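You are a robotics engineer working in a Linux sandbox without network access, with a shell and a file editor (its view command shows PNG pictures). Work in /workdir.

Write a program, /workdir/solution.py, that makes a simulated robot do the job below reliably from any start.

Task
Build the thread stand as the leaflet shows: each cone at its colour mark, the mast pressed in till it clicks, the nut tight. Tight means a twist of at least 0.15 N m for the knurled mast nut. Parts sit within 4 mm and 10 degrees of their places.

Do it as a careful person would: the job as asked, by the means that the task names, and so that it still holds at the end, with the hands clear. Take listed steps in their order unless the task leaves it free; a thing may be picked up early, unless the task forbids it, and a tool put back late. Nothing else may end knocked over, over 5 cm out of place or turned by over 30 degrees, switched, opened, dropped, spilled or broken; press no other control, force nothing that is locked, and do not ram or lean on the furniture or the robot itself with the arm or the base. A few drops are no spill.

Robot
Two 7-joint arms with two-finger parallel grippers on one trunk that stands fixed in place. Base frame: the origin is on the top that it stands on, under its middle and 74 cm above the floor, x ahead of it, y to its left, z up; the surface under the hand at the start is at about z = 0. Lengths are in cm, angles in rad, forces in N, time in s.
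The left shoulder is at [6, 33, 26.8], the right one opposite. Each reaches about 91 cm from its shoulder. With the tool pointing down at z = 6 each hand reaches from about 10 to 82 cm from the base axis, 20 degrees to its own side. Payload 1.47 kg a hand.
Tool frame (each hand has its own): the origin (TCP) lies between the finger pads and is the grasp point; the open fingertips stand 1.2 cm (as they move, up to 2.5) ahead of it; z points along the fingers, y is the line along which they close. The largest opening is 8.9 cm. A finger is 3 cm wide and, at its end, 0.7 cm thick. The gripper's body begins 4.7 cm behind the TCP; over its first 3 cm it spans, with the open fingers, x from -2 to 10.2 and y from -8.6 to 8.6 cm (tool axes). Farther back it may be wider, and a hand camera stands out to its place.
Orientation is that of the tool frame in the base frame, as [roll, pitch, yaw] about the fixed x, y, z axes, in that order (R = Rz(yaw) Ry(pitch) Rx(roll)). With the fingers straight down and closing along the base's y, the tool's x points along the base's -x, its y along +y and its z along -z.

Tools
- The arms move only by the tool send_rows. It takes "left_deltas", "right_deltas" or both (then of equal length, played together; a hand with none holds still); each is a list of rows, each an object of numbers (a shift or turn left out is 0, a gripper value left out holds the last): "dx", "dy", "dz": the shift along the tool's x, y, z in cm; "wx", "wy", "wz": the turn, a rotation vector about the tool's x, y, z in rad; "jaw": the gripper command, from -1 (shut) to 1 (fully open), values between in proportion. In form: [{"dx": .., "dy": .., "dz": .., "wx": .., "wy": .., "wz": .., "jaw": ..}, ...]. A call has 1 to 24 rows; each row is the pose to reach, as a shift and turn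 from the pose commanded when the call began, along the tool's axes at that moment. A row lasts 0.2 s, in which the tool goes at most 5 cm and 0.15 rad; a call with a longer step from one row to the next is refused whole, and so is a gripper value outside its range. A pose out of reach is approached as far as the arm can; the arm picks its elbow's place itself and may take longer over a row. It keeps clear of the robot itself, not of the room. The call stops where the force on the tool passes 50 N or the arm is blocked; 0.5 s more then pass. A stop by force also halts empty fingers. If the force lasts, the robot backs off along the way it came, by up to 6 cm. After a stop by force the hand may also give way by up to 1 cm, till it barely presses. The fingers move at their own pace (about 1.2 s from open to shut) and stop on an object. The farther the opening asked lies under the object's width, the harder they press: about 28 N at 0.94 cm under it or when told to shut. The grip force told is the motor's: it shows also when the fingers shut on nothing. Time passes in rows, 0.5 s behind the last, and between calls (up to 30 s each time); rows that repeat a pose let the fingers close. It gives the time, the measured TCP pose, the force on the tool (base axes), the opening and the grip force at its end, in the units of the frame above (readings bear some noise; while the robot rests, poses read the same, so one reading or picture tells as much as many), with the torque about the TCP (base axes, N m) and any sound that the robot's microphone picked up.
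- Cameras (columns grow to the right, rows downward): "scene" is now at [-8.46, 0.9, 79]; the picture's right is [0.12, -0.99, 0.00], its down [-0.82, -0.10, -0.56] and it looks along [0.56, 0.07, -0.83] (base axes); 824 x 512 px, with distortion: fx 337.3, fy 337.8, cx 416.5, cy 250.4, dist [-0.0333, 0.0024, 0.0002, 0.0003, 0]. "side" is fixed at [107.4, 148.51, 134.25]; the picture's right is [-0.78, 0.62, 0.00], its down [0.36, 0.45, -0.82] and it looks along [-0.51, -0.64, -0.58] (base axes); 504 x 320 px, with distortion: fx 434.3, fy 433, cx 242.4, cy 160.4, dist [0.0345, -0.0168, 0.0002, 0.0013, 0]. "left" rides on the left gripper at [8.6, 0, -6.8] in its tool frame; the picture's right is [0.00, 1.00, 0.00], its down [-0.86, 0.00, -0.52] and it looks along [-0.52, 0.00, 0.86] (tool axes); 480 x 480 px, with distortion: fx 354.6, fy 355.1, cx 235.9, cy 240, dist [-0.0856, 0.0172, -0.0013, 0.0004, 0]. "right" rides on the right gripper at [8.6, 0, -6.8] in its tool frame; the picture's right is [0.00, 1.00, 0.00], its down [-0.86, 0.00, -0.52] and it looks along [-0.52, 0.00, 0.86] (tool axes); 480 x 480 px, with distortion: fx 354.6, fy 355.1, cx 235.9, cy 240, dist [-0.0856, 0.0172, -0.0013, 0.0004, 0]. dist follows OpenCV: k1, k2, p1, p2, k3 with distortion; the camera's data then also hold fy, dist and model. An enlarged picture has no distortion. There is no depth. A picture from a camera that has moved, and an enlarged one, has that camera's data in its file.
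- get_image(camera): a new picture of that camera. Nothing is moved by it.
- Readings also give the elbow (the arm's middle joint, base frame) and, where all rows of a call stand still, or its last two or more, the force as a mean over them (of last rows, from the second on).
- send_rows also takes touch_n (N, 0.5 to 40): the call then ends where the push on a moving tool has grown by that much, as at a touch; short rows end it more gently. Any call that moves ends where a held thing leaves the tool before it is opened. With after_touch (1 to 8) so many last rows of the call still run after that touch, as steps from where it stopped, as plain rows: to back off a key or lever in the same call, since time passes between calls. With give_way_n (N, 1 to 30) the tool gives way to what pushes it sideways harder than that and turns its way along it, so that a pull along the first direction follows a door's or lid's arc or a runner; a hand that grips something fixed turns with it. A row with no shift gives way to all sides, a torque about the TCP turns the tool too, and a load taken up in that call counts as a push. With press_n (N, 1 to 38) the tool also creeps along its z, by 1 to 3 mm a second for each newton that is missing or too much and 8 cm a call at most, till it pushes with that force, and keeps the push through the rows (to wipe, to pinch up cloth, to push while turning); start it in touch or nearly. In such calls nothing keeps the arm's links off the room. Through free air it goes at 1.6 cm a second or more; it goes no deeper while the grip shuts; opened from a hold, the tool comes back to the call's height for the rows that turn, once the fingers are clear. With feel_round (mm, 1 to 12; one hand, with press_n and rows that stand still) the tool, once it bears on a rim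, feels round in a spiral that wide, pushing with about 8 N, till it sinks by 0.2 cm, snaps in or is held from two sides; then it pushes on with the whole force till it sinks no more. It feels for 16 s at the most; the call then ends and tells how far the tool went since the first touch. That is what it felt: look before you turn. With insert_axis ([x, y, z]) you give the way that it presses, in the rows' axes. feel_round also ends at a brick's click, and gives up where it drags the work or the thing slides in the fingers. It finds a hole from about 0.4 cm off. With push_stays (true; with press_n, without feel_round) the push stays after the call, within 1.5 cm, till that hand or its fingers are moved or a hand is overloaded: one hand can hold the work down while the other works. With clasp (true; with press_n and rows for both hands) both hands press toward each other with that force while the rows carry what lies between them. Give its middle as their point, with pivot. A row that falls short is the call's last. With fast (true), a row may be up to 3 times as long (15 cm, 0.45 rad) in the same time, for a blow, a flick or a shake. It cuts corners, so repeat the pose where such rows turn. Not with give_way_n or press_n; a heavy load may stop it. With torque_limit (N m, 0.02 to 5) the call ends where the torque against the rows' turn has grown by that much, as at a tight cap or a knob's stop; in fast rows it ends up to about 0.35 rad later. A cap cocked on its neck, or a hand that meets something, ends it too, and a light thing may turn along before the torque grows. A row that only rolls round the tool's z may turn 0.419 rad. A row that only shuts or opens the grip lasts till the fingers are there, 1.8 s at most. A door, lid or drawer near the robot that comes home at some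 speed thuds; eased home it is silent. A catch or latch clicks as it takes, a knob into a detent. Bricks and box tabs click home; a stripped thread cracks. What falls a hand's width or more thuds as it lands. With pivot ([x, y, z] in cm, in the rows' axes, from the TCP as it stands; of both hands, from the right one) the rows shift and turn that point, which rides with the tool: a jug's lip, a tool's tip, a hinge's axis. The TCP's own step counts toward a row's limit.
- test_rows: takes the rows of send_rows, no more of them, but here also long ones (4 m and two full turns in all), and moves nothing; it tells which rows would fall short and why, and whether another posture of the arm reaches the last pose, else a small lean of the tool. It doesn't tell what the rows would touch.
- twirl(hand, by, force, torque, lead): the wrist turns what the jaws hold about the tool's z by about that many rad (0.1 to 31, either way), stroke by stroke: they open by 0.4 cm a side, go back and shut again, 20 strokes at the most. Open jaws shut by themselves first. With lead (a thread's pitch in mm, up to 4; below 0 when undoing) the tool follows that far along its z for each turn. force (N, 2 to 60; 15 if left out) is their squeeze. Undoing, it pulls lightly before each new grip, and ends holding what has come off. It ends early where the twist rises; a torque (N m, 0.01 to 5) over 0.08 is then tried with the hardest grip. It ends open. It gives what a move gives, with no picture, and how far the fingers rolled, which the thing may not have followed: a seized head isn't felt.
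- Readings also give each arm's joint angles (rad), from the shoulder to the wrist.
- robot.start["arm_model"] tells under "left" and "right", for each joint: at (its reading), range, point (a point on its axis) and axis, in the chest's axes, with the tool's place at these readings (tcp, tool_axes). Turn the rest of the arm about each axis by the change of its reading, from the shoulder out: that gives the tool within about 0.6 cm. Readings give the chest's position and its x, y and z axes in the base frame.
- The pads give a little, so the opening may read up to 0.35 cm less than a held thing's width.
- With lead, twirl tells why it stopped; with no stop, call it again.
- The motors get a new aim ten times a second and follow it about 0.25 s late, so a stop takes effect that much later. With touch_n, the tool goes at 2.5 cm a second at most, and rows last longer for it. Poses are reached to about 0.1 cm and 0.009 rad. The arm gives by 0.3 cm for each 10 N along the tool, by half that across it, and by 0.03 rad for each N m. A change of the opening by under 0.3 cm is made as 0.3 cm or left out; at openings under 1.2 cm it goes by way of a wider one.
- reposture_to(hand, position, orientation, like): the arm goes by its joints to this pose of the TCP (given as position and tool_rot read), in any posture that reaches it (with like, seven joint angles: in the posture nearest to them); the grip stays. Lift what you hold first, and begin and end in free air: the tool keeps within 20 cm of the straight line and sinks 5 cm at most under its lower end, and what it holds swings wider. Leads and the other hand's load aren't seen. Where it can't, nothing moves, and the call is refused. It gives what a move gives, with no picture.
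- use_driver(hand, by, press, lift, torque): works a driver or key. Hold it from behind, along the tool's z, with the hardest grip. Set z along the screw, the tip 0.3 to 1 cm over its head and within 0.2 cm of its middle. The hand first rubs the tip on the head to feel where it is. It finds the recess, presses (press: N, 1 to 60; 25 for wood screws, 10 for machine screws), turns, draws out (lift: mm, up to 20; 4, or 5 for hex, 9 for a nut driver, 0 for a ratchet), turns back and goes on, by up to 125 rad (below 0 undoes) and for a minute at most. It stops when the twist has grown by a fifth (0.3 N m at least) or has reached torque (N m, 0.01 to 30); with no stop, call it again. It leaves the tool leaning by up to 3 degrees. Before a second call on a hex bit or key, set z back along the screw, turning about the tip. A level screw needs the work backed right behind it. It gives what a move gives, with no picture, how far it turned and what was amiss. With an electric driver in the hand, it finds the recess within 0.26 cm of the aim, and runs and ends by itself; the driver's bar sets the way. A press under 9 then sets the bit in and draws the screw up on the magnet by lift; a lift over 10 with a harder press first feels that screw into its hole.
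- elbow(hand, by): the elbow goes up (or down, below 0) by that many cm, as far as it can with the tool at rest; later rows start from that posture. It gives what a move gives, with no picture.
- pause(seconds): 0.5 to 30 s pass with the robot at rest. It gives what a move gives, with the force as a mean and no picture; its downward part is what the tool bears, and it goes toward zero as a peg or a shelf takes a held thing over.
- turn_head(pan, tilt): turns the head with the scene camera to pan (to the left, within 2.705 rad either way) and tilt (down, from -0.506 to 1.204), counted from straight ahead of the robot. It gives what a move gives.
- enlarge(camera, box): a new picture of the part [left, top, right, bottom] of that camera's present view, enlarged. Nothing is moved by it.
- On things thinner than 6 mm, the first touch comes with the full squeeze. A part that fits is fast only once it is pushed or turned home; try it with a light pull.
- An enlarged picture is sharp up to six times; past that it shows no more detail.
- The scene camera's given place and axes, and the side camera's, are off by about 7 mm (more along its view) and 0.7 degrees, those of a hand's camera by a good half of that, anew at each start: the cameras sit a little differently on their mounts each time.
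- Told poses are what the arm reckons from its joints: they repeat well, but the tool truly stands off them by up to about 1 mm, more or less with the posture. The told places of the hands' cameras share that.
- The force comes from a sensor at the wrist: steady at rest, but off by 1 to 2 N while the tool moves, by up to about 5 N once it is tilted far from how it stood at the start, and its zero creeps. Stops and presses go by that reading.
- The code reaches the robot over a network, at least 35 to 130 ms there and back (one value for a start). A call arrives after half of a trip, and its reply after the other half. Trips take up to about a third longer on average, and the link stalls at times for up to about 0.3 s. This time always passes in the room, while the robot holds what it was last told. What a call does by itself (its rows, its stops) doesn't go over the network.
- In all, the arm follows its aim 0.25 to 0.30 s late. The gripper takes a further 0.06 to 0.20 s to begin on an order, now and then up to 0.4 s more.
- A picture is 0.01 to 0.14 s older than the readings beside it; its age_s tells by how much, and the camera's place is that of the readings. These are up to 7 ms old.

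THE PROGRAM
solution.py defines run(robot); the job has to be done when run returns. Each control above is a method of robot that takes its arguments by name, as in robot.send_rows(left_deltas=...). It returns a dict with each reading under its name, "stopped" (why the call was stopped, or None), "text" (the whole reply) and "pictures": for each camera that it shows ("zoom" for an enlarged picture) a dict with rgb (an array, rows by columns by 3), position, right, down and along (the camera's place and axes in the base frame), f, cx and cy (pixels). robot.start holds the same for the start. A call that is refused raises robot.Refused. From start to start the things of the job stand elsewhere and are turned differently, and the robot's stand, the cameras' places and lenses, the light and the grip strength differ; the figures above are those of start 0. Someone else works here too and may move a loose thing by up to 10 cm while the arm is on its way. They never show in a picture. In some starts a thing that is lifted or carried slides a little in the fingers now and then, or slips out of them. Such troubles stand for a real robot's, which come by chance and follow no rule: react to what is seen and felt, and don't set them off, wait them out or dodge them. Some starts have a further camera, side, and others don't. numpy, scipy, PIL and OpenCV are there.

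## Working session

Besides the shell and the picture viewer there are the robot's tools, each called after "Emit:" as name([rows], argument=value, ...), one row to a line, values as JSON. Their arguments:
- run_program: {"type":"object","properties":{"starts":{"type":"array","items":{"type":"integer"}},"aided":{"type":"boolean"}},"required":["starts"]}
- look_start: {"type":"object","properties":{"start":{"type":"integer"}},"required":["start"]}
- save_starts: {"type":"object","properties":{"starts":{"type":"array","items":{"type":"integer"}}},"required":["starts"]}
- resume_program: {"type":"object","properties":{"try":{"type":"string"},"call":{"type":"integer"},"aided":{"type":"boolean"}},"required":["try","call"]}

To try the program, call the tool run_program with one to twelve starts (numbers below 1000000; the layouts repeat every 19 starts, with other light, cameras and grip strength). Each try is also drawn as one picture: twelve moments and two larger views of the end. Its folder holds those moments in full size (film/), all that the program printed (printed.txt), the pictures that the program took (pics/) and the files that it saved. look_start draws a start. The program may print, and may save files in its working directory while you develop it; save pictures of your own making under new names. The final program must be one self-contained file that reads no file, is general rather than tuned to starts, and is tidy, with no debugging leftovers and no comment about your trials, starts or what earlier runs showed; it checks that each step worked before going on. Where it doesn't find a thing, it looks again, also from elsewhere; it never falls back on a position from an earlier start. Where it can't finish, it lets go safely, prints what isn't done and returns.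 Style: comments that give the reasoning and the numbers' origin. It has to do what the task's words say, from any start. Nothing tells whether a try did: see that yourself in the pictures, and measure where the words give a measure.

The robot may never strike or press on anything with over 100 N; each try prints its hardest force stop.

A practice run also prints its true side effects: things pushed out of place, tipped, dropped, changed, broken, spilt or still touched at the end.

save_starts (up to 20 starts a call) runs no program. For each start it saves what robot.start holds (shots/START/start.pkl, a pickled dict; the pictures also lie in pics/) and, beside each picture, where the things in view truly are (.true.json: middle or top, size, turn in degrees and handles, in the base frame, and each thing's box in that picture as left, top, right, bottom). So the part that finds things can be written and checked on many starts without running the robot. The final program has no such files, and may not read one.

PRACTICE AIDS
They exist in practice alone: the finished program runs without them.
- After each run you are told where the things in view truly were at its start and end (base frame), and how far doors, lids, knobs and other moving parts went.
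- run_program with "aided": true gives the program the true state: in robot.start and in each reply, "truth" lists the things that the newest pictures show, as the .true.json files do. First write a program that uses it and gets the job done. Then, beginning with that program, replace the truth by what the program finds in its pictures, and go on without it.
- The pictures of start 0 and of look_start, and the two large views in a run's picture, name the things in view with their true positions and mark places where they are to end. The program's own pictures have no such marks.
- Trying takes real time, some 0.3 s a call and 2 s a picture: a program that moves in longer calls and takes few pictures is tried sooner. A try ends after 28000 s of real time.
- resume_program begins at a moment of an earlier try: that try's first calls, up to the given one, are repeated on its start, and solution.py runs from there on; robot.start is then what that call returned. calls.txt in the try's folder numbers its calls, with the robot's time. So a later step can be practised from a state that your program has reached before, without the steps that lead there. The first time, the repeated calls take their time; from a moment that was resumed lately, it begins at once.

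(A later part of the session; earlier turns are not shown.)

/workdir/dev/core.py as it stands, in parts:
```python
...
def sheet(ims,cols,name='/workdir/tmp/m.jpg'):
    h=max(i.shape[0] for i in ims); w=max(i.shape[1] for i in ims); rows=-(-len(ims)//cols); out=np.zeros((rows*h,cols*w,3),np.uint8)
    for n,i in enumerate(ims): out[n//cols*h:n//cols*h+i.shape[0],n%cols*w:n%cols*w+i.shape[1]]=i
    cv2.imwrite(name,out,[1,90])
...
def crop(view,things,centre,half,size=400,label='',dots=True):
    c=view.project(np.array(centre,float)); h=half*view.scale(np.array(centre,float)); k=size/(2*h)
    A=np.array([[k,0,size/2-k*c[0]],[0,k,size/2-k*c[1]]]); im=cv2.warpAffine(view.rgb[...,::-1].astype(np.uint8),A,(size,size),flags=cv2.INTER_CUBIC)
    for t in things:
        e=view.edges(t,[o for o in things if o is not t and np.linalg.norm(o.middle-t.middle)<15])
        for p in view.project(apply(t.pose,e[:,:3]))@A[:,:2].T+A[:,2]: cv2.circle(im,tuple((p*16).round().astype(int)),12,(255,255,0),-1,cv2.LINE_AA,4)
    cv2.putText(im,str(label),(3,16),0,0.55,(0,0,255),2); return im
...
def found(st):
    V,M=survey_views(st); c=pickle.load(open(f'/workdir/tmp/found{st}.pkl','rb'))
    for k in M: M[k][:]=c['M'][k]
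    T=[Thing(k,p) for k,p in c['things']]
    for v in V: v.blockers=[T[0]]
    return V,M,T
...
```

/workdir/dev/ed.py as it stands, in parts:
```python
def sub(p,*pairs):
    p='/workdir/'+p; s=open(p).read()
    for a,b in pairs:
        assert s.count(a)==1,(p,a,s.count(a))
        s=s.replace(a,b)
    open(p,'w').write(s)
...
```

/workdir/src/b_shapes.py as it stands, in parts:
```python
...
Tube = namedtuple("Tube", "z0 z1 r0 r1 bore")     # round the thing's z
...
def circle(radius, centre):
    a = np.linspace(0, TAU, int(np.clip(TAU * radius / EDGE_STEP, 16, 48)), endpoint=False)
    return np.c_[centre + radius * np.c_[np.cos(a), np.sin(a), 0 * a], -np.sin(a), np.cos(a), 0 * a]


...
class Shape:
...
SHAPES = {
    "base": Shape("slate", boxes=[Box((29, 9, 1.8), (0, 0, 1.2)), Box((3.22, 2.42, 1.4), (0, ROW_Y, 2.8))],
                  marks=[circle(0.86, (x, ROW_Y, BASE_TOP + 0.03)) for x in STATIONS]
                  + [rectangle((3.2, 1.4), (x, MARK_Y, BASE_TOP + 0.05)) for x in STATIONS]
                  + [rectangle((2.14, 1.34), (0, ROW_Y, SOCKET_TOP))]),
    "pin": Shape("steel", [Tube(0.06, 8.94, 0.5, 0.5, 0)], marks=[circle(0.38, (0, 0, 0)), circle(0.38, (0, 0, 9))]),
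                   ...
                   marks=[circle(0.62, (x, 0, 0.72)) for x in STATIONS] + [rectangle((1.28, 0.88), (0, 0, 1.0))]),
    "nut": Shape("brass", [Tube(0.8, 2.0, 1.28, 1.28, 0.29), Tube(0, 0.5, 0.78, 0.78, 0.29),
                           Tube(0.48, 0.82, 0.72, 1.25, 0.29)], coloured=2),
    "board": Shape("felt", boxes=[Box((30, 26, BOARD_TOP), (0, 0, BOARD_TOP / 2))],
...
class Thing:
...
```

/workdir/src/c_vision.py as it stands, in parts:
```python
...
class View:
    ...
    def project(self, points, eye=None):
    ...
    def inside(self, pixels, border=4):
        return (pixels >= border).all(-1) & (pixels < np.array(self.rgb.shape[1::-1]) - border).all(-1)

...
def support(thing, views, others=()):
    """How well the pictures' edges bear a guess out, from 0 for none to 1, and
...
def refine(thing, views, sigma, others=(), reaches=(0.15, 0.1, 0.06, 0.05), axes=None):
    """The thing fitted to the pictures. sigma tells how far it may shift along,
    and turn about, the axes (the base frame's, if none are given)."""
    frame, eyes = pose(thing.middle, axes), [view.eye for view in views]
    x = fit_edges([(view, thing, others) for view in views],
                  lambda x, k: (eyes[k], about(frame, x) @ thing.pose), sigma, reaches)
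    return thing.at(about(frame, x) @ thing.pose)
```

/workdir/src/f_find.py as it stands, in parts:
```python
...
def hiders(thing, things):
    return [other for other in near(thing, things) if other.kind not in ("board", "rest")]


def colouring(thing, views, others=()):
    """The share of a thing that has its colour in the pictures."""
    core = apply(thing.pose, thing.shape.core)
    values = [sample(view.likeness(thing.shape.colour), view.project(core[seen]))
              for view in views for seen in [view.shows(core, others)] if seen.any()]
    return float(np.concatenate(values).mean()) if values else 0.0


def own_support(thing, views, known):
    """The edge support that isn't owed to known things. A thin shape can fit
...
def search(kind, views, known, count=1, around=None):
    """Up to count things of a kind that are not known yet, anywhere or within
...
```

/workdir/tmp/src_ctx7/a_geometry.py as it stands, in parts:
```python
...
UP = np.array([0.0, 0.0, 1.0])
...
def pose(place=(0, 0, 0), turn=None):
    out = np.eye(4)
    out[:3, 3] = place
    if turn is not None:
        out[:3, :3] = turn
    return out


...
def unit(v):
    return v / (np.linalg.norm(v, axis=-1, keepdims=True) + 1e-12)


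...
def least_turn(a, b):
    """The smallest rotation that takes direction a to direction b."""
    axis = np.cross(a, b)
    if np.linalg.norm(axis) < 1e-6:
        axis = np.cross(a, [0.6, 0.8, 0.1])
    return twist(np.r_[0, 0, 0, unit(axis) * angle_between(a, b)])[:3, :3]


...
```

View /workdir/tmp/m.jpg

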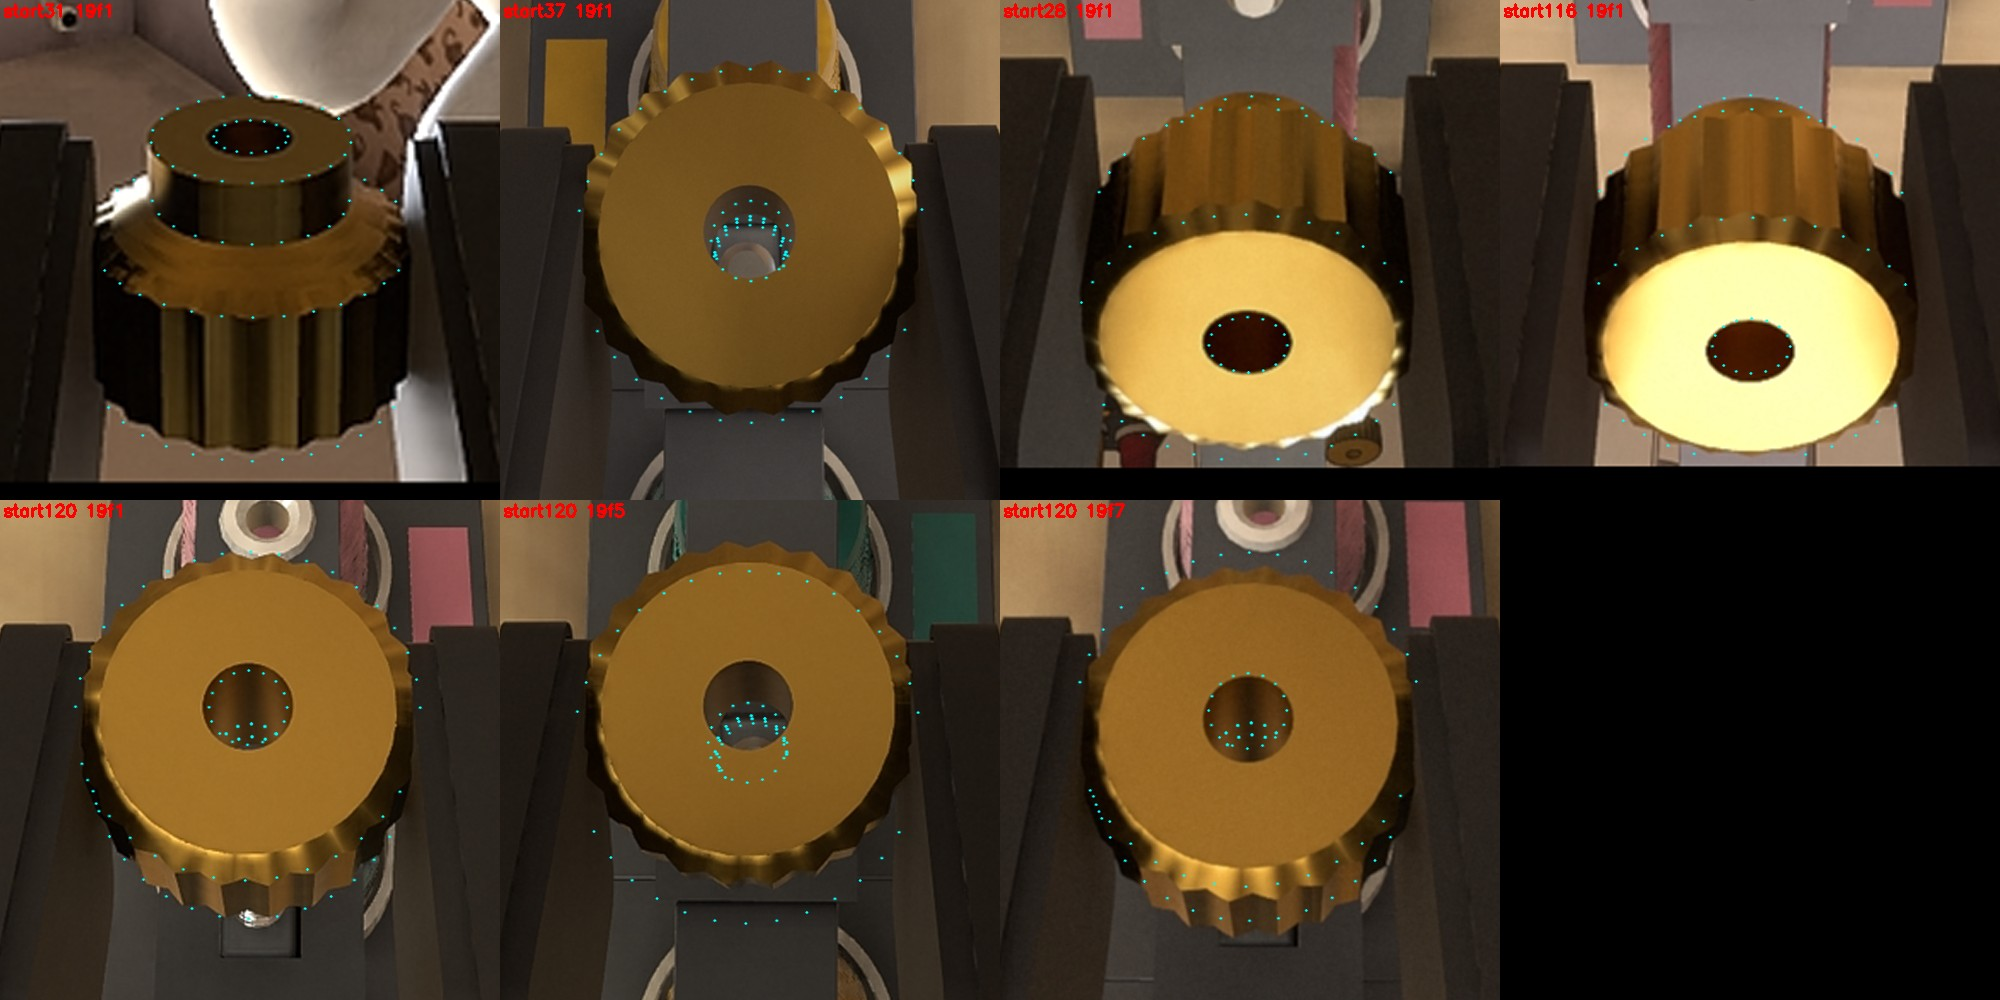

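```bash
cd /workdir && cp -r src tmp/src_ctx8 && cat dev/ed.py && cat dev/t_nut3.py && cat dev/t_find2.py && cat src/f_find.py
```

```text
def sub(p,*pairs):
    p='/workdir/'+p; s=open(p).read()
    for a,b in pairs:
        assert s.count(a)==1,(p,a,s.count(a))
        s=s.replace(a,b)
    open(p,'w').write(s)
def redo(p,name,text):
    """replace the top-level def or method `name` by text"""
    import re
    p='/workdir/'+p; s=open(p).read()
    m=re.search(r'^( *)def '+name+r'\(.*?(?=\n+(?:\1[^\s\)]|[^\s\)])|\n*\Z)',s,re.S|re.M); assert m,name
    open(p,'w').write(s[:m.start()]+text.strip('\n')+s[m.end():])
import sys
ARGS=sys.argv[1:]; sys.argv=['x']
exec(open('/workdir/dev/replay.py').read().split("if __name__")[0])
exec("def views_after"+open('/workdir/dev/t_pins.py').read().split("def views_after")[1].split("V=views_after")[0])
def note(*a,draw=None): pass
def cases():
    T=list(tape(26))
    if ARGS[0]=='a':
      for a in ('2r1','4r1','4r2','6r1','10r1','14r1','17r1','18r1','18r2'):
        job=job_at(T,a); V=views_after(T,a,job.rig); known=[t for t in job.rig.things if t.kind!='nut']
        yield a,V[:3]+V[-3:],known,np.array([.03,-1,0]),np.array([45.14,9.26,18])
      for a in ('2r1','14r1'):
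        job=job_at(T,a); V=views_after(T,a,job.rig); known=[t for t in job.rig.things if t.kind!='nut']
        yield a+' wide',V[:3],known,np.array([.03,-1,0]),None
    else:
      for st,ax in ((6,(.11,-.99,0)),(10,(0,-1,0)),(13,(.28,-.96,0)),(17,(0,-1,0)),(0,UP),(3,UP),(11,UP),(12,-UP),(18,-UP)):
        V,M,K=found(st); W=[v for v in V if v.tag in('scene','board')]
        yield st,W,[t for t in K if t.kind!='nut'],np.array(ax,float),None
        yield f'{st} wide',W[:3],[t for t in K if t.kind!='nut'],np.array(ax,float),None
def border(thing,view,others):
    e=view.edges(thing,others)
    if not len(e): return 0
    at,n=view.outline(thing.pose,e); s=view.scale(thing.middle); L=view.likeness(thing.shape.colour); d=max(0.12*s,1.5)
    ln=np.linalg.norm(view.project(apply(thing.pose,e[:,:3]+0.01*e[:,3:]))-at,axis=1)/(0.01*s)
    return (abs(sample(L,at+d*n)-sample(L,at-d*n))*ln).sum()
_ev=evidence; F=[]
def evidence(t,v,o):
    e=_ev(t,v,o); F.append((t,e,sum(border(t,x,o) for x in v),support(t,v,o)[0])); return e
for name,W,known,ax,around in cases():
    F.clear(); t0=time.time(); f=search('nut',W,known,1,around)
    A=np.array([(angle_between(t.axis,ax),e,b,e*b/100,s) for t,e,b,s in F]).reshape(-1,5); g=A[:,0]<.15; w=A[:,0]>.4
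    print(name,'OK ' if f and angle_between(f[0].axis,ax)<.15 else 'BAD',len(F),g.sum(),'right',A[g].max(0)[1:] if g.any() else None,'wrong',A[w].max(0)[1:] if w.any() else None,'%.0fs'%(time.time()-t0),flush=True)
# search on the recorded surveys with the stored calibration; lists the weakest support for each kind
exec(open('/workdir/dev/t_find.py').read().split('def do(')[0])
class R: pass
for st in map(int,sys.argv[1:]):
    V,M,T=found(st); W=[v for v in V if v.tag in('scene','board')]; rig=R(); rig.things=[t for t in T if t.kind not in PARTS]; t0=time.time()
    for k,n in PARTS.items(): add_parts(rig,k,n,W)
    known=rig.things; sup={}
    for t in known[1:]:
        if t.kind in PARTS: sup.setdefault(t.kind,[]).append(support(t,W,hiders(t,known))[0])
    print(st,'missing',dict(PARTS-Counter(t.kind for t in known)),compare(known,st),'t%.0f'%(time.time()-t0),' '.join('%s%.0f'%(k[:3],100*min(x)) for k,x in sup.items()),flush=True)


# ---------------------------------------------------------------------------
# Finding things without knowing where they are.
# ---------------------------------------------------------------------------

BEARERS = ("board", "base", "rest")       # what a loose part may lie on
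SURE = 0.5             # edge support of a right fit is 0.5 to 0.9, of a wrong one under 0.42


def lies(kind):
    """The turns in which a thing of this kind can come to rest."""
    def headings(count, whole=TAU):
        return spin(2, np.arange(count) * whole / count)

    upright, over, on_side = np.eye(3)[None], spin(0, [np.pi]), spin(0, np.pi / 2)
    if kind == "base":
        return headings(90)
    if kind == "mast":
        return np.concatenate([headings(72) @ on_side, headings(72) @ spin(1, np.pi / 2)])
    if kind == "guide":
        return np.concatenate([headings(48, np.pi), headings(48, np.pi) @ over, headings(96) @ on_side])
    if kind == "saucer":         # it may hang over a board's edge
        return np.concatenate([upright, over, headings(8) @ spin(0, 0.33), headings(8) @ spin(0, 2.8)])
    if kind == "pin":
        return np.concatenate([upright, headings(24, np.pi) @ on_side])
    if kind == "nut":
        return np.concatenate([upright, over, headings(16) @ on_side, headings(8) @ spin(0, 0.8)])
    return np.concatenate([upright, over, headings(20) @ spin(0, 1.65), headings(20) @ spin(0, 1.42)])


def ground_height(places, known, inset=0.0):
    """The height of the table, or of what lies flat on it, at these places."""
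    height = np.zeros(places.shape[:-1])
    for thing in known:
        if thing.kind in BEARERS:
            own, (size, centre) = undo(thing.pose, places), thing.shape.boxes[0]
            inside = (abs(own[..., :2]) < np.divide(size[:2], 2) - inset).all(-1)
            height = np.maximum(height, inside * (thing.pose[2, 3] + centre[2] + size[2] / 2))
    return height


def settled(thing, known):
    """The thing laid exactly on what bears it: pictures tell a height to 2 mm
    only, and a lean to 3 degrees."""
    middle, turn = thing.middle, thing.pose[:3, :3]
    # A round part can stand on its ends; a square one also lie on its sides.
    own = max(turn.T if thing.shape.boxes else turn.T[2:], key=lambda axis: abs(axis[2]))
    level = least_turn(own, UP * np.copysign(1, own[2])) @ turn
    change = abs((thing.shape.hull - thing.shape.middle) @ (level - turn)[2]).max()
    if abs(own[2]) > np.cos(0.05) or (thing.shape.boxes and change < 0.35):
        turn = level
    place = pose(middle - turn @ thing.shape.middle, turn)
    points = apply(place, np.vstack([thing.shape.points, thing.shape.hull, thing.shape.fixed_edges[:, :3]]))
    gap = (points[:, 2] - ground_height(points, known, 0.15)).min()
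    return thing.at(shifted(place, -gap * UP)) if abs(gap) < 0.45 else thing


def near(thing, things, gap=14.0):
    """The others that may hide part of a thing or touch it."""
    return [other for other in things if other is not thing and other.kind != "leaflet"
            and np.linalg.norm(other.middle - thing.middle) < gap + other.shape.radius + thing.shape.radius / 2]


def hiders(thing, things):
    return [other for other in near(thing, things) if other.kind not in ("board", "rest")]


def colouring(thing, views, others=()):
    """The share of a thing that has its colour in the pictures."""
    core = apply(thing.pose, thing.shape.core)
    values = [sample(view.likeness(thing.shape.colour), view.project(core[seen]))
              for view in views for seen in [view.shows(core, others)] if seen.any()]
    return float(np.concatenate(values).mean()) if values else 0.0


def own_support(thing, views, known):
    """The edge support that isn't owed to known things. A thin shape can fit
    well between two edges of something else."""
    values = [[0.0]]
    for view in views:
        at, normals = view.outline(thing.pose, view.edges(thing, hiders(thing, known)))
        scale, own = view.scale(thing.middle), np.ones(len(at), bool)
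        for other in near(thing, known, 3):
            theirs, across = view.outline(other.pose, view.edges(other))
            apart = (at[:, None] - theirs) / scale
            own &= ~((abs((apart * across).sum(2)) < 0.15) & (np.linalg.norm(apart, axis=2) < 0.7)
                     & (abs(normals @ across.T) > 0.95)).any(1)
        if len(at):
            values.append(own * view.agreement(at, normals, 0.03 * scale))
    return np.concatenate(values).mean()


def evidence(thing, views, others):
    """For choosing between fits at one place: the number of edge points that
    lie right on a sharp edge. A share wouldn't do, since a saucer taken for
    upside down explains fewer edges, but as well. The colour tells best to
    which side a lying nut has its collar."""
    count = 0.0
    for view in views:
        at, normals = view.outline(thing.pose, view.edges(thing, others))
        if len(at):
            found, weight = view.nearest_edges(at, normals, 2.0)
            along = np.maximum(view.agreement(at, normals, 0.03 * view.scale(thing.middle)), 0)
            count += (along * weight * np.exp(-((found - at) ** 2).sum(1))).sum()
    return count * colouring(thing, views, others)


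def search(kind, views, known, count=1, around=None):
    """Up to count things of a kind that are not known yet, anywhere or within
    a circle (x, y, radius). Colour tells where to try, each lie of the shape is
    laid down there, and the edges decide."""
    shape, turns, known = SHAPES[kind], lies(kind), list(known)
    step = max(0.35, shape.radius / 16)
    seeds = table_grid(step)
    if around is not None:
        seeds = seeds[np.linalg.norm(seeds[:, :2] - around[:2], axis=1) < around[2]]
    seeds[:, 2] = ground_height(seeds, known) + 1.0
    solid = [thing for thing in known if thing.kind not in BEARERS]
    inside, hits, masks = [], [], []
    for view in views:
        mask, scale = view.likeness(shape.colour), view.scale(view.ground(view.centre, 0)[0])
        inside.append(view.inside(view.project(seeds)))
        hits.append(inside[-1] & (sample(maximum_filter(mask, int(1.6 * scale) + 1), view.project(seeds)) > 0.6))
        # A patch much wider than the thing is something else.
        width = int(scale * (6 + 2 * np.median(np.ptp(shape.hull, axis=0))))
        masks.append(mask * (1 - 0.7 * cv2.blur(mask, (width, width))))

    # Places where many of the pictures have the colour nearby.
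    seeds = seeds[np.sum(hits, 0) >= np.maximum(0.4 * np.sum(inside, 0), 1)]
    if len(seeds):
        seeds = seeds[gaps(np.c_[seeds, np.zeros(len(seeds))], known, -np.inf) > 0.2]
    shown = np.array([view.shows(seeds, solid) for view in views])
    seeds, shown = seeds[shown.any(0)], shown[:, shown.any(0)]
    if not len(seeds):
        return []

    middles, colour = np.tile(seeds, (len(turns), 1, 1)), np.zeros((len(turns), len(seeds)))
    for i, turn in enumerate(turns):
        feet = (shape.points - shape.middle) @ turn.T
        feet = feet[feet[:, 2] < feet[:, 2].min() + 1.5]
        feet = feet[np.argsort(feet[:, 2])[::len(feet) // 40 + 1]]
        middles[i, :, 2] = (ground_height(seeds[:, None] + 0.8 * feet, known) - feet[:, 2]).max(1)
        core = middles[i, :, None] + (shape.core - shape.middle) @ turn.T
        for view, mask, seen in zip(views, masks, shown):
            if seen.any():
                colour[i, seen] += sample(mask, view.project(core[seen])).mean(1)
    colour /= shown.sum(0)
    # Tried last are places that only one picture shows, and those on the base,
    # which has the colours of all but the brightest parts.
    on_base = (abs(seeds[:, 2] - 1 - BASE_TOP) < 0.2) & (shape.colour not in ("steel", "white"))
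    priority, need = (1 - 0.5 / shown.sum(0)) * (1 - 0.5 * on_base), SURE + 0.2 + 0.15 * on_base

    found = []
    for _ in range(count + 14):
        best = ((colour.max(0) > 0.2) * colour.max(0) * priority).argmax()
        if len(found) == count or colour[:, best].max() <= 0.2:
            break
        close = np.linalg.norm(seeds[:, :2] - seeds[best, :2], axis=1) < 1.3 + 0.2 * shape.radius
        here = [view for view in views if view.inside(view.project(seeds[close])).any()]
        guesses = []
        for i in np.argsort(-colour[:, close].max(1))[:45]:
            some = np.flatnonzero(close)[np.argsort(-colour[i, close])[:25]]
            guess = Thing(kind, pose(middles[i, some[0]] - turns[i] @ shape.middle, turns[i]))
            shifts, score = middles[i, some] - guess.middle, 0.5 * colour[i, some]
            for view in here:
                edges = shape.edges(undo(guess.pose, view.eye[:3, 3]))
                edges = edges[::len(edges) // 80 + 1]
                at = view.project(apply(guess.pose, edges[:, :3]) + shifts[:, None])
                spread = 0.4 * step * view.scale(guess.middle)
                score += view.agreement(at, view.outline(guess.pose, edges)[1], spread).mean(1) / len(here)
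            guesses.append((score.max(), guess.at(shifted(guess.pose, shifts[score.argmax()]))))
        colour[:, close] = 0
        fits, sure = [], False
        # A nut's grooves can pass for its rims at this coarse stage, so all its lies are fitted.
        for _, guess in sorted(guesses, key=lambda pair: -pair[0])[:None if kind == "nut" else 5]:
            others = hiders(guess, known)
            sigma = [1, 1, 0, 0, 0, 0.05] if kind == "base" else [0.5, 0.5, 0.3, 0.15, 0.15, 0.15]
            fit = refine(guess, here, sigma, others, step * np.array([1.2, 0.8, 0.5, 0.3]))
            edges, colours = support(fit, here, others)[0], colouring(fit, here, others)
            if edges < 0.22 and not fits:
                break
            # It has to rest on something, and can't share its place with another thing.
            if edges + 0.3 * colours > 0.55: note("   #  fit", kind, fit.middle, "%.2f %.2f own %.2f gap %.2f" % (edges, colours, own_support(fit, here, known), gaps(specks(fit), near(fit, known)).min()))  #DEV
            if (abs(gaps(specks(fit), near(fit, known)).min()) < 0.6 and own_support(fit, here, known) > 0.33
                    and all(np.linalg.norm(fit.middle - other.middle) > 1 for other in others)):
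                fits.append(fit)
                # Any white edge has a pin's colour, and a nut's grooves cross its edges.
                sure |= edges + 0.3 * min(colours, 1 - 0.25 * (kind == "pin")) + 0.06 * (kind == "nut") > need[best]
        if sure:
            thing = max(fits, key=lambda fit: evidence(fit, here, hiders(fit, known)))
            found.append(thing)
            known.append(thing)
            colour[:, np.linalg.norm(seeds[:, :2] - thing.middle[:2], axis=1) < 0.7 * shape.radius] = 0
    return found


def pin_on_end(views, known):
    """Where a pin stands that has fallen on its end, or None. Its flanks mirror
    what is round it, but its top is a small bright spot from every side."""
    tops, merit = table_grid(0.25), 0
    tops[:, 2] = ground_height(tops, known) + 9
    tops = tops[gaps(np.c_[tops, np.zeros(len(tops))], known, -np.inf) > 1]
    for view in views:
        mask, at = view.likeness("steel"), view.project(tops)
        width = int(3 * view.scale(view.ground(view.centre, 9)[0]))
        # The top itself gives about 0.55, a bright line 0.3, and all else under 0.
        merit = merit + view.inside(at) * (sample(mask - 2 * cv2.blur(mask, (width, width)), at) - 0.2)
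    note("   # pin on end", tops[merit.argmax()], merit.max())  #DEV
    return pose(tops[merit.argmax()] - 9 * UP) if merit.max() > 1.2 else None


def find_leaflet(view):
    """The leaflet leans back by 30 degrees before the robot, facing the work."""
    guesses = [slide(Thing("leaflet", pose((27, 0, 0.3), spin(2, np.pi / 2 + yaw) @ spin(0, -0.53))), view, 9)
               for yaw in np.arange(-0.24, 0.25, 0.02)]
    best = refine(max(guesses, key=lambda guess: support(guess, [view])[0]), [view], [1, 1, 0, 0, 0, 0.03],
                  reaches=(0.6, 0.4, 0.3))
    return best if support(best, [view])[0] > 0.3 else None


def find_board(views, side):
    """The board on the left (side 1) or right (-1). Its frame barely shows
    against the table, so it is found by the rim of its felt, in a plan of the
    table drawn from the pictures."""
    cell = 0.2
    places = np.stack(np.meshgrid(np.arange(*TABLE[0], cell), side * np.arange(-8, TABLE[1][1], cell), BOARD_TOP), -1)
    flat, felt, count = places.reshape(-1, 3), 0, 1e-3
    for view in views:
        seen = view.inside(view.project(flat))
        # What stands on the rim is neither felt nor wood, and so counts for nothing.
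        felt = felt + seen * sample(view.likeness("felt") - view.likeness("wood"), view.project(flat))
        count = count + seen
    plan = (felt / count).reshape(places.shape[:2]).astype(np.float32)
    around = np.stack(np.meshgrid(cell * np.arange(-100, 101), side * cell * np.arange(-100, 101), 0), -1)[:, :, 0]
    guesses = []
    for turn in spin(2, np.arange(-0.8, 0.8, 0.025)):
        beyond = (abs(around @ turn)[..., :2] - np.divide(FELT, 2)).max(-1)
        rims = [-beyond * np.exp(-(beyond / width) ** 2) for width in (0.5, 2.5)]
        pattern = sum(rim / abs(rim).sum() for rim in rims) + 0.3 * (beyond < 0) / (beyond < 0).sum()
        score = cv2.filter2D(plan, -1, pattern.astype(np.float32), borderType=cv2.BORDER_CONSTANT)
        guesses.append((score.max(), Thing("board", pose(flat[score.argmax()] * [1, 1, 0], turn))))
    score, board = max(guesses, key=lambda guess: guess[0])
    return refine(board, views, [0.2, 0.2, 0, 0, 0, 0.02], reaches=(0.25, 0.2, 0.15)) if score > 0.8 else None


def furnishings(board, views):
    """The four pin cups or the two rests that stand on a board."""
    sets = [[Thing(kind, board.pose @ pose(turn=spin(2, half)) @ pose(place)) for place in places]
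            for kind, places in (("cup", CUP_PLACES), ("rest", REST_PLACES)) for half in (0, np.pi)]
    return max(sets, key=lambda things: np.mean([colouring(t, views) + support(t, views)[0] for t in things]))


def calibrate(sightings, mount_sigma, thing_sigma=np.zeros(6), anchors=()):
    """Find the error of a camera's mount from things of known shape. Each
    sighting is a view, a thing, and the pose in which the view seems to show
    it. The things may move together by thing_sigma; that move is given back.
    anchors are further views, each with a thing whose place is certain."""
    mount, sigma = sightings[0][0].mount, np.r_[mount_sigma, thing_sigma] + 1e-6
    frame = pose(sightings[0][1].middle)
    pixels = [view.project(apply(seeming, thing.shape.hull)) for view, thing, seeming in sightings]
    pairs = [sighting[:2] for sighting in sightings] + list(anchors)

    def place(x, k):
        view, thing = pairs[k]
        return view.told @ twist(x[:6]), about(frame, x[6:] * (k < len(sightings))) @ thing.pose

    def misses(x):
        off = [view.project(apply(where, thing.shape.hull), eye) - pixels[k]
               for k, (view, thing, _) in enumerate(sightings) for eye, where in [place(x, k)]]
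        return np.r_[np.ravel(np.vstack(off)) / 3, x / sigma]

    x = least_squares(misses, np.zeros(12), x_scale=sigma, loss="soft_l1").x
    x = fit_edges([(view, thing, ()) for view, thing in pairs], place, sigma, (0.35, 0.25, 0.15, 0.1, 0.08, 0.08), x)
    mount[:] = x[:6]
    return about(frame, x[6:])


def sight(thing, view):
    """The sighting of a thing by a camera that may still be 2 cm off, or None."""
    seen = refine(slide(thing, view, 3.0), [view], [0.5, 0.5, 0.5, 0.02, 0.02, 0.03], (), (0.5, 0.3, 0.15))
    edges, share = support(seen, [view])
    return (view, thing, seen.pose) if edges > SURE and share > 0.4 else None
```

```bash
cd /workdir && export OMP_NUM_THREADS=1 && (python3 dev/t_nut3.py a > tmp/nut_old_a.txt 2>&1 & python3 dev/t_nut3.py b > tmp/nut_old_b.txt 2>&1 & sleep 8; python3 - <<'EOF'
exec(open('/workdir/dev/ed.py').read())
sub('src/b_shapes.py',('''    "nut": Shape("brass", [Tube(0.8, 2.0, 1.28, 1.28, 0.29), Tube(0, 0.5, 0.78, 0.78, 0.29),
                           Tube(0.48, 0.82, 0.72, 1.25, 0.29)], coloured=2),''','''    "nut": Shape("brass", [Tube(0.8, 1.87, 1.28, 1.28, 0), Tube(0, 0.5, 0.78, 0.78, 0), Tube(0.48, 0.82, 0.72, 1.25, 0),
                           Tube(1.84, 2.0, 1.24, 1.11, 0)], marks=[circle(0.33, z * UP) for z in (0, 2)], coloured=2),'''))
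EOF
wait); (python3 dev/t_nut3.py a > tmp/nut_new_a.txt 2>&1 & python3 dev/t_nut3.py b > tmp/nut_new_b.txt 2>&1 & wait); for x in a b; do echo OLD; cat tmp/nut_old_$x.txt; echo NEW; cat tmp/nut_new_$x.txt; done
```

```text
OLD
2r1 OK  9 3 right [157.24 201.33 316.56   0.51] wrong [ 89.42 141.84 115.59   0.43] 4s
4r1 OK  8 1 right [131.25 186.26 244.46   0.48] wrong [103.29 153.28 153.36   0.43] 4s
4r2 OK  8 2 right [158.18 199.36 315.36   0.51] wrong [ 94.78 133.23 119.8    0.43] 6s
6r1 OK  8 1 right [127.89 187.12 239.31   0.48] wrong [102.73 158.09 158.71   0.46] 4s
10r1 OK  9 2 right [168.48 204.7  344.87   0.51] wrong [112.7  129.36 120.68   0.43] 5s
14r1 OK  10 1 right [102.6  150.   153.89   0.46] wrong [ 85.34 125.33 106.95   0.43] 5s
17r1 OK  6 1 right [147.08 175.22 257.71   0.5 ] wrong [ 93.49 149.86 140.1    0.45] 4s
18r1 OK  10 2 right [152.83 201.89 308.54   0.51] wrong [ 97.02 145.3  116.96   0.46] 4s
18r2 OK  9 2 right [151.13 197.95 299.16   0.48] wrong [104.35 154.05 138.22   0.45] 4s
2r1 wide BAD 10 0 right None wrong [37.55 43.89 11.8   0.47] 1s
14r1 wide BAD 9 0 right None wrong [38.27 44.42 12.7   0.47] 1s
NEW
2r1 OK  6 1 right [163.58 202.42 331.11   0.45] wrong [111.01 186.4  206.92   0.44] 4s
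4r1 OK  6 1 right [166.07 197.04 327.23   0.44] wrong [112.3  175.76 197.37   0.42] 4s
4r2 OK  5 1 right [170.63 202.42 345.39   0.45] wrong [111.02 182.6  202.73   0.44] 4s
6r1 OK  7 1 right [165.48 199.82 330.67   0.44] wrong [133.34 181.32 204.29   0.41] 4s
10r1 OK  7 1 right [179.03 202.52 362.57   0.45] wrong [113.34 189.81 188.98   0.42] 4s
14r1 OK  11 1 right [114.91 155.2  178.34   0.42] wrong [101.28 137.41 104.16   0.42] 5s
17r1 OK  7 1 right [182.24 191.46 348.91   0.47] wrong [123.42 185.46 214.92   0.44] 5s
18r1 OK  8 1 right [161.97 203.34 329.35   0.46] wrong [108.94 185.07 201.62   0.45] 5s
18r2 OK  8 1 right [158.19 201.4  318.58   0.42] wrong [114.9  185.78 211.32   0.45] 5s
2r1 wide BAD 11 0 right None wrong [35.14 49.67 11.92  0.47] 2s
14r1 wide BAD 12 0 right None wrong [35.48 49.89 12.01  0.43] 1s
OLD
6 OK  6 2 right [177.25 255.92 453.61   0.49] wrong [100.99 190.39 192.27   0.44] 6s
6 wide OK  6 1 right [44.72 53.5  23.93  0.5 ] wrong [34.49 28.58  8.9   0.43] 2s
10 OK  12 2 right [218.83 227.   496.75   0.54] wrong [145.02 182.32 217.86   0.55] 6s
10 wide OK  12 1 right [95.76 79.2  75.84  0.51] wrong [89.5  76.73 68.67  0.55] 2s
13 OK  7 2 right [226.73 269.98 612.11   0.48] wrong [133.95 210.07 281.4    0.46] 7s
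13 wide BAD 7 0 right None wrong [48.53 54.5  23.63  0.45] 3s
17 OK  1 1 right [116.22 135.45 157.41   0.41] wrong None 5s
17 wide BAD 11 0 right None wrong [29.4  34.65  9.25  0.45] 2s
0 OK  13 1 right [282.96 267.9  758.05   0.7 ] wrong [203.84 208.47 424.94   0.61] 8s
0 wide OK  21 1 right [133.04 112.73 149.97   0.82] wrong [ 96.83 108.86 105.42   0.64] 2s
3 OK  7 1 right [265.69 257.93 685.3    0.72] wrong [178.3  204.37 307.09   0.56] 5s
3 wide OK  14 1 right [121.17  98.4  119.23   0.8 ] wrong [96.18 86.46 83.15  0.61] 2s
11 OK  16 1 right [275.46 303.31 835.5    0.77] wrong [164.34 208.45 338.26   0.58] 8s
11 wide OK  20 1 right [116.68 119.7  139.66   0.83] wrong [ 98.53 108.14 106.55   0.59] 2s
12 OK  13 1 right [ 328.63  334.3  1098.62    0.69] wrong [121.68 191.34 204.49   0.61] 5s
12 wide OK  21 1 right [168.03 151.78 255.03   0.7 ] wrong [ 98.22 121.81 119.64   0.71] 2s
18 OK  14 1 right [287.71 247.72 712.71   0.71] wrong [125.06 161.57 196.86   0.57] 5s
18 wide OK  17 1 right [84.89 66.85 56.75  0.7 ] wrong [51.4  49.88 25.09  0.7 ] 1s
NEW
6 OK  9 2 right [206.73 275.64 569.64   0.49] wrong [136.68 242.8  331.87   0.42] 5s
6 wide OK  6 2 right [63.43 49.16 30.67  0.4 ] wrong [33.87 44.63 15.12  0.46] 2s
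10 OK  11 2 right [229.37 224.01 512.36   0.51] wrong [135.5  238.21 322.78   0.5 ] 4s
10 wide OK  12 2 right [108.33  83.21  85.6    0.48] wrong [ 83.23 104.01  77.76   0.49] 1s
13 OK  9 2 right [282.44 312.71 883.23   0.49] wrong [155.54 226.31 332.81   0.4 ] 6s
13 wide OK  9 2 right [70.96 60.91 43.22  0.35] wrong [49.02 69.04 32.27  0.47] 3s
17 BAD 0 0 right None wrong None 11s
17 wide BAD 8 1 right [18.27 34.29  6.27  0.35] wrong [39.39 50.67 18.63  0.41] 2s
0 OK  11 1 right [ 363.73  326.06 1185.99    0.8 ] wrong [198.3  248.72 493.2    0.68] 8s
0 wide OK  19 1 right [170.53 134.87 230.     0.8 ] wrong [ 96.93 113.64 107.97   0.72] 2s
3 OK  8 1 right [ 366.27  312.21 1143.55    0.79] wrong [196.71 269.69 530.51   0.59] 5s
3 wide OK  13 1 right [151.01 116.9  176.53   0.79] wrong [ 92.73 102.23  89.28   0.71] 2s
11 OK  12 1 right [ 370.28  337.33 1249.06    0.83] wrong [198.26 275.14 545.5    0.64] 8s
11 wide OK  19 1 right [164.99 136.13 224.59   0.85] wrong [ 97.19 124.77 118.66   0.69] 2s
12 OK  15 1 right [316.04 287.98 910.12   0.77] wrong [164.2  254.32 359.42   0.56] 6s
12 wide OK  20 1 right [159.65 123.83 197.7    0.8 ] wrong [113.5  124.1  131.31   0.68] 2s
18 OK  10 1 right [279.33 226.39 632.39   0.77] wrong [163.79 202.84 332.23   0.6 ] 4s
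18 wide OK  17 1 right [77.16 52.06 40.17  0.8 ] wrong [54.44 57.73 28.73  0.67] 1s
```

```bash
cd /workdir && export OMP_NUM_THREADS=1 && cat > dev/t_nut4.py <<'EOF'
exec(open('/workdir/dev/core.py').read())
ims=[]
def note(*a,draw=None): print(*a)
for st in (17,10,13,6):
    V,M,K=found(st); W=[v for v in V if v.tag in('scene','board')]; nut=[t for t in K if t.kind=='nut'][0]; known=[t for t in K if t.kind!='nut']
    if st==17: print(search('nut',W,known,1))
    ax={6:(.11,-.99,0),10:(0,-1,0),13:(.28,-.96,0),17:(0,-1,0)}[st]
    t=Thing('nut',pose(nut.middle,least_turn(UP,unit(np.array(ax,float))))@pose(-SHAPES['nut'].middle)); o=hiders(t,known)
    here=[v for v in W if v.inside(v.project(t.middle))]
    t=refine(t,here,[.3,.3,.1,.05,.05,.1],o)
    print(st,t.middle,t.axis,support(t,here,o),own_support(t,here,known),colouring(t,here,o),[np.round(support(t,[v],o),2) for v in here])
    ims+=[crop(v,[t],t.middle,2.2,380,st) for v in here[-4:]]
sheet(ims,4)
EOF
python3 dev/t_nut4.py
```

```text
   #  fit nut [45.72  8.79  1.03] 0.32 0.81 own 0.31 gap 0.01
   #  fit nut [45.64  9.25  1.36] 0.37 0.84 own 0.36 gap 0.06
   #  fit nut [45.75  9.18  1.08] 0.34 0.80 own 0.32 gap 0.04
   #  fit nut [45.61  9.    1.23] 0.31 0.82 own 0.31 gap 0.05
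   #  fit nut [45.52  9.18  1.05] 0.33 0.75 own 0.32 gap 0.01
[]
17 [47.12 -6.4   3.28] [-0.01 -1.   -0.01] (-0.2063410882608738, 0.9661016949152542) -0.30251522664599 0.4769911766052246 [array([-0.21,  0.97]), array([0., 0.])]
10 [41.66 31.34  1.25] [-0.02 -1.   -0.01] (0.5082570259963144, 1.0) 0.5072998564558316 0.8850159049034119 [array([0.48, 1.  ]), array([0.47, 1.  ]), array([0.39, 1.  ]), array([0.59, 0.75]), array([0.68, 0.82]), array([0., 0.])]
13 [53.07 11.72  1.27] [ 0.27 -0.96  0.02] (0.48825143698934126, 1.0) 0.4821542342999978 0.9607564806938171 [array([0.26, 0.65]), array([0.32, 1.  ]), array([0.37, 1.  ]), array([0.63, 1.  ]), array([0.62, 1.  ]), array([0.64, 1.  ])]
6 [43.97 11.32  1.28] [ 0.12 -0.99  0.01] (0.48019014196462934, 1.0) 0.46372661148246824 0.895066499710083 [array([0.42, 1.  ]), array([0.38, 1.  ]), array([0.59, 1.  ]), array([0.58, 1.  ]), array([0.42, 0.68])]
```

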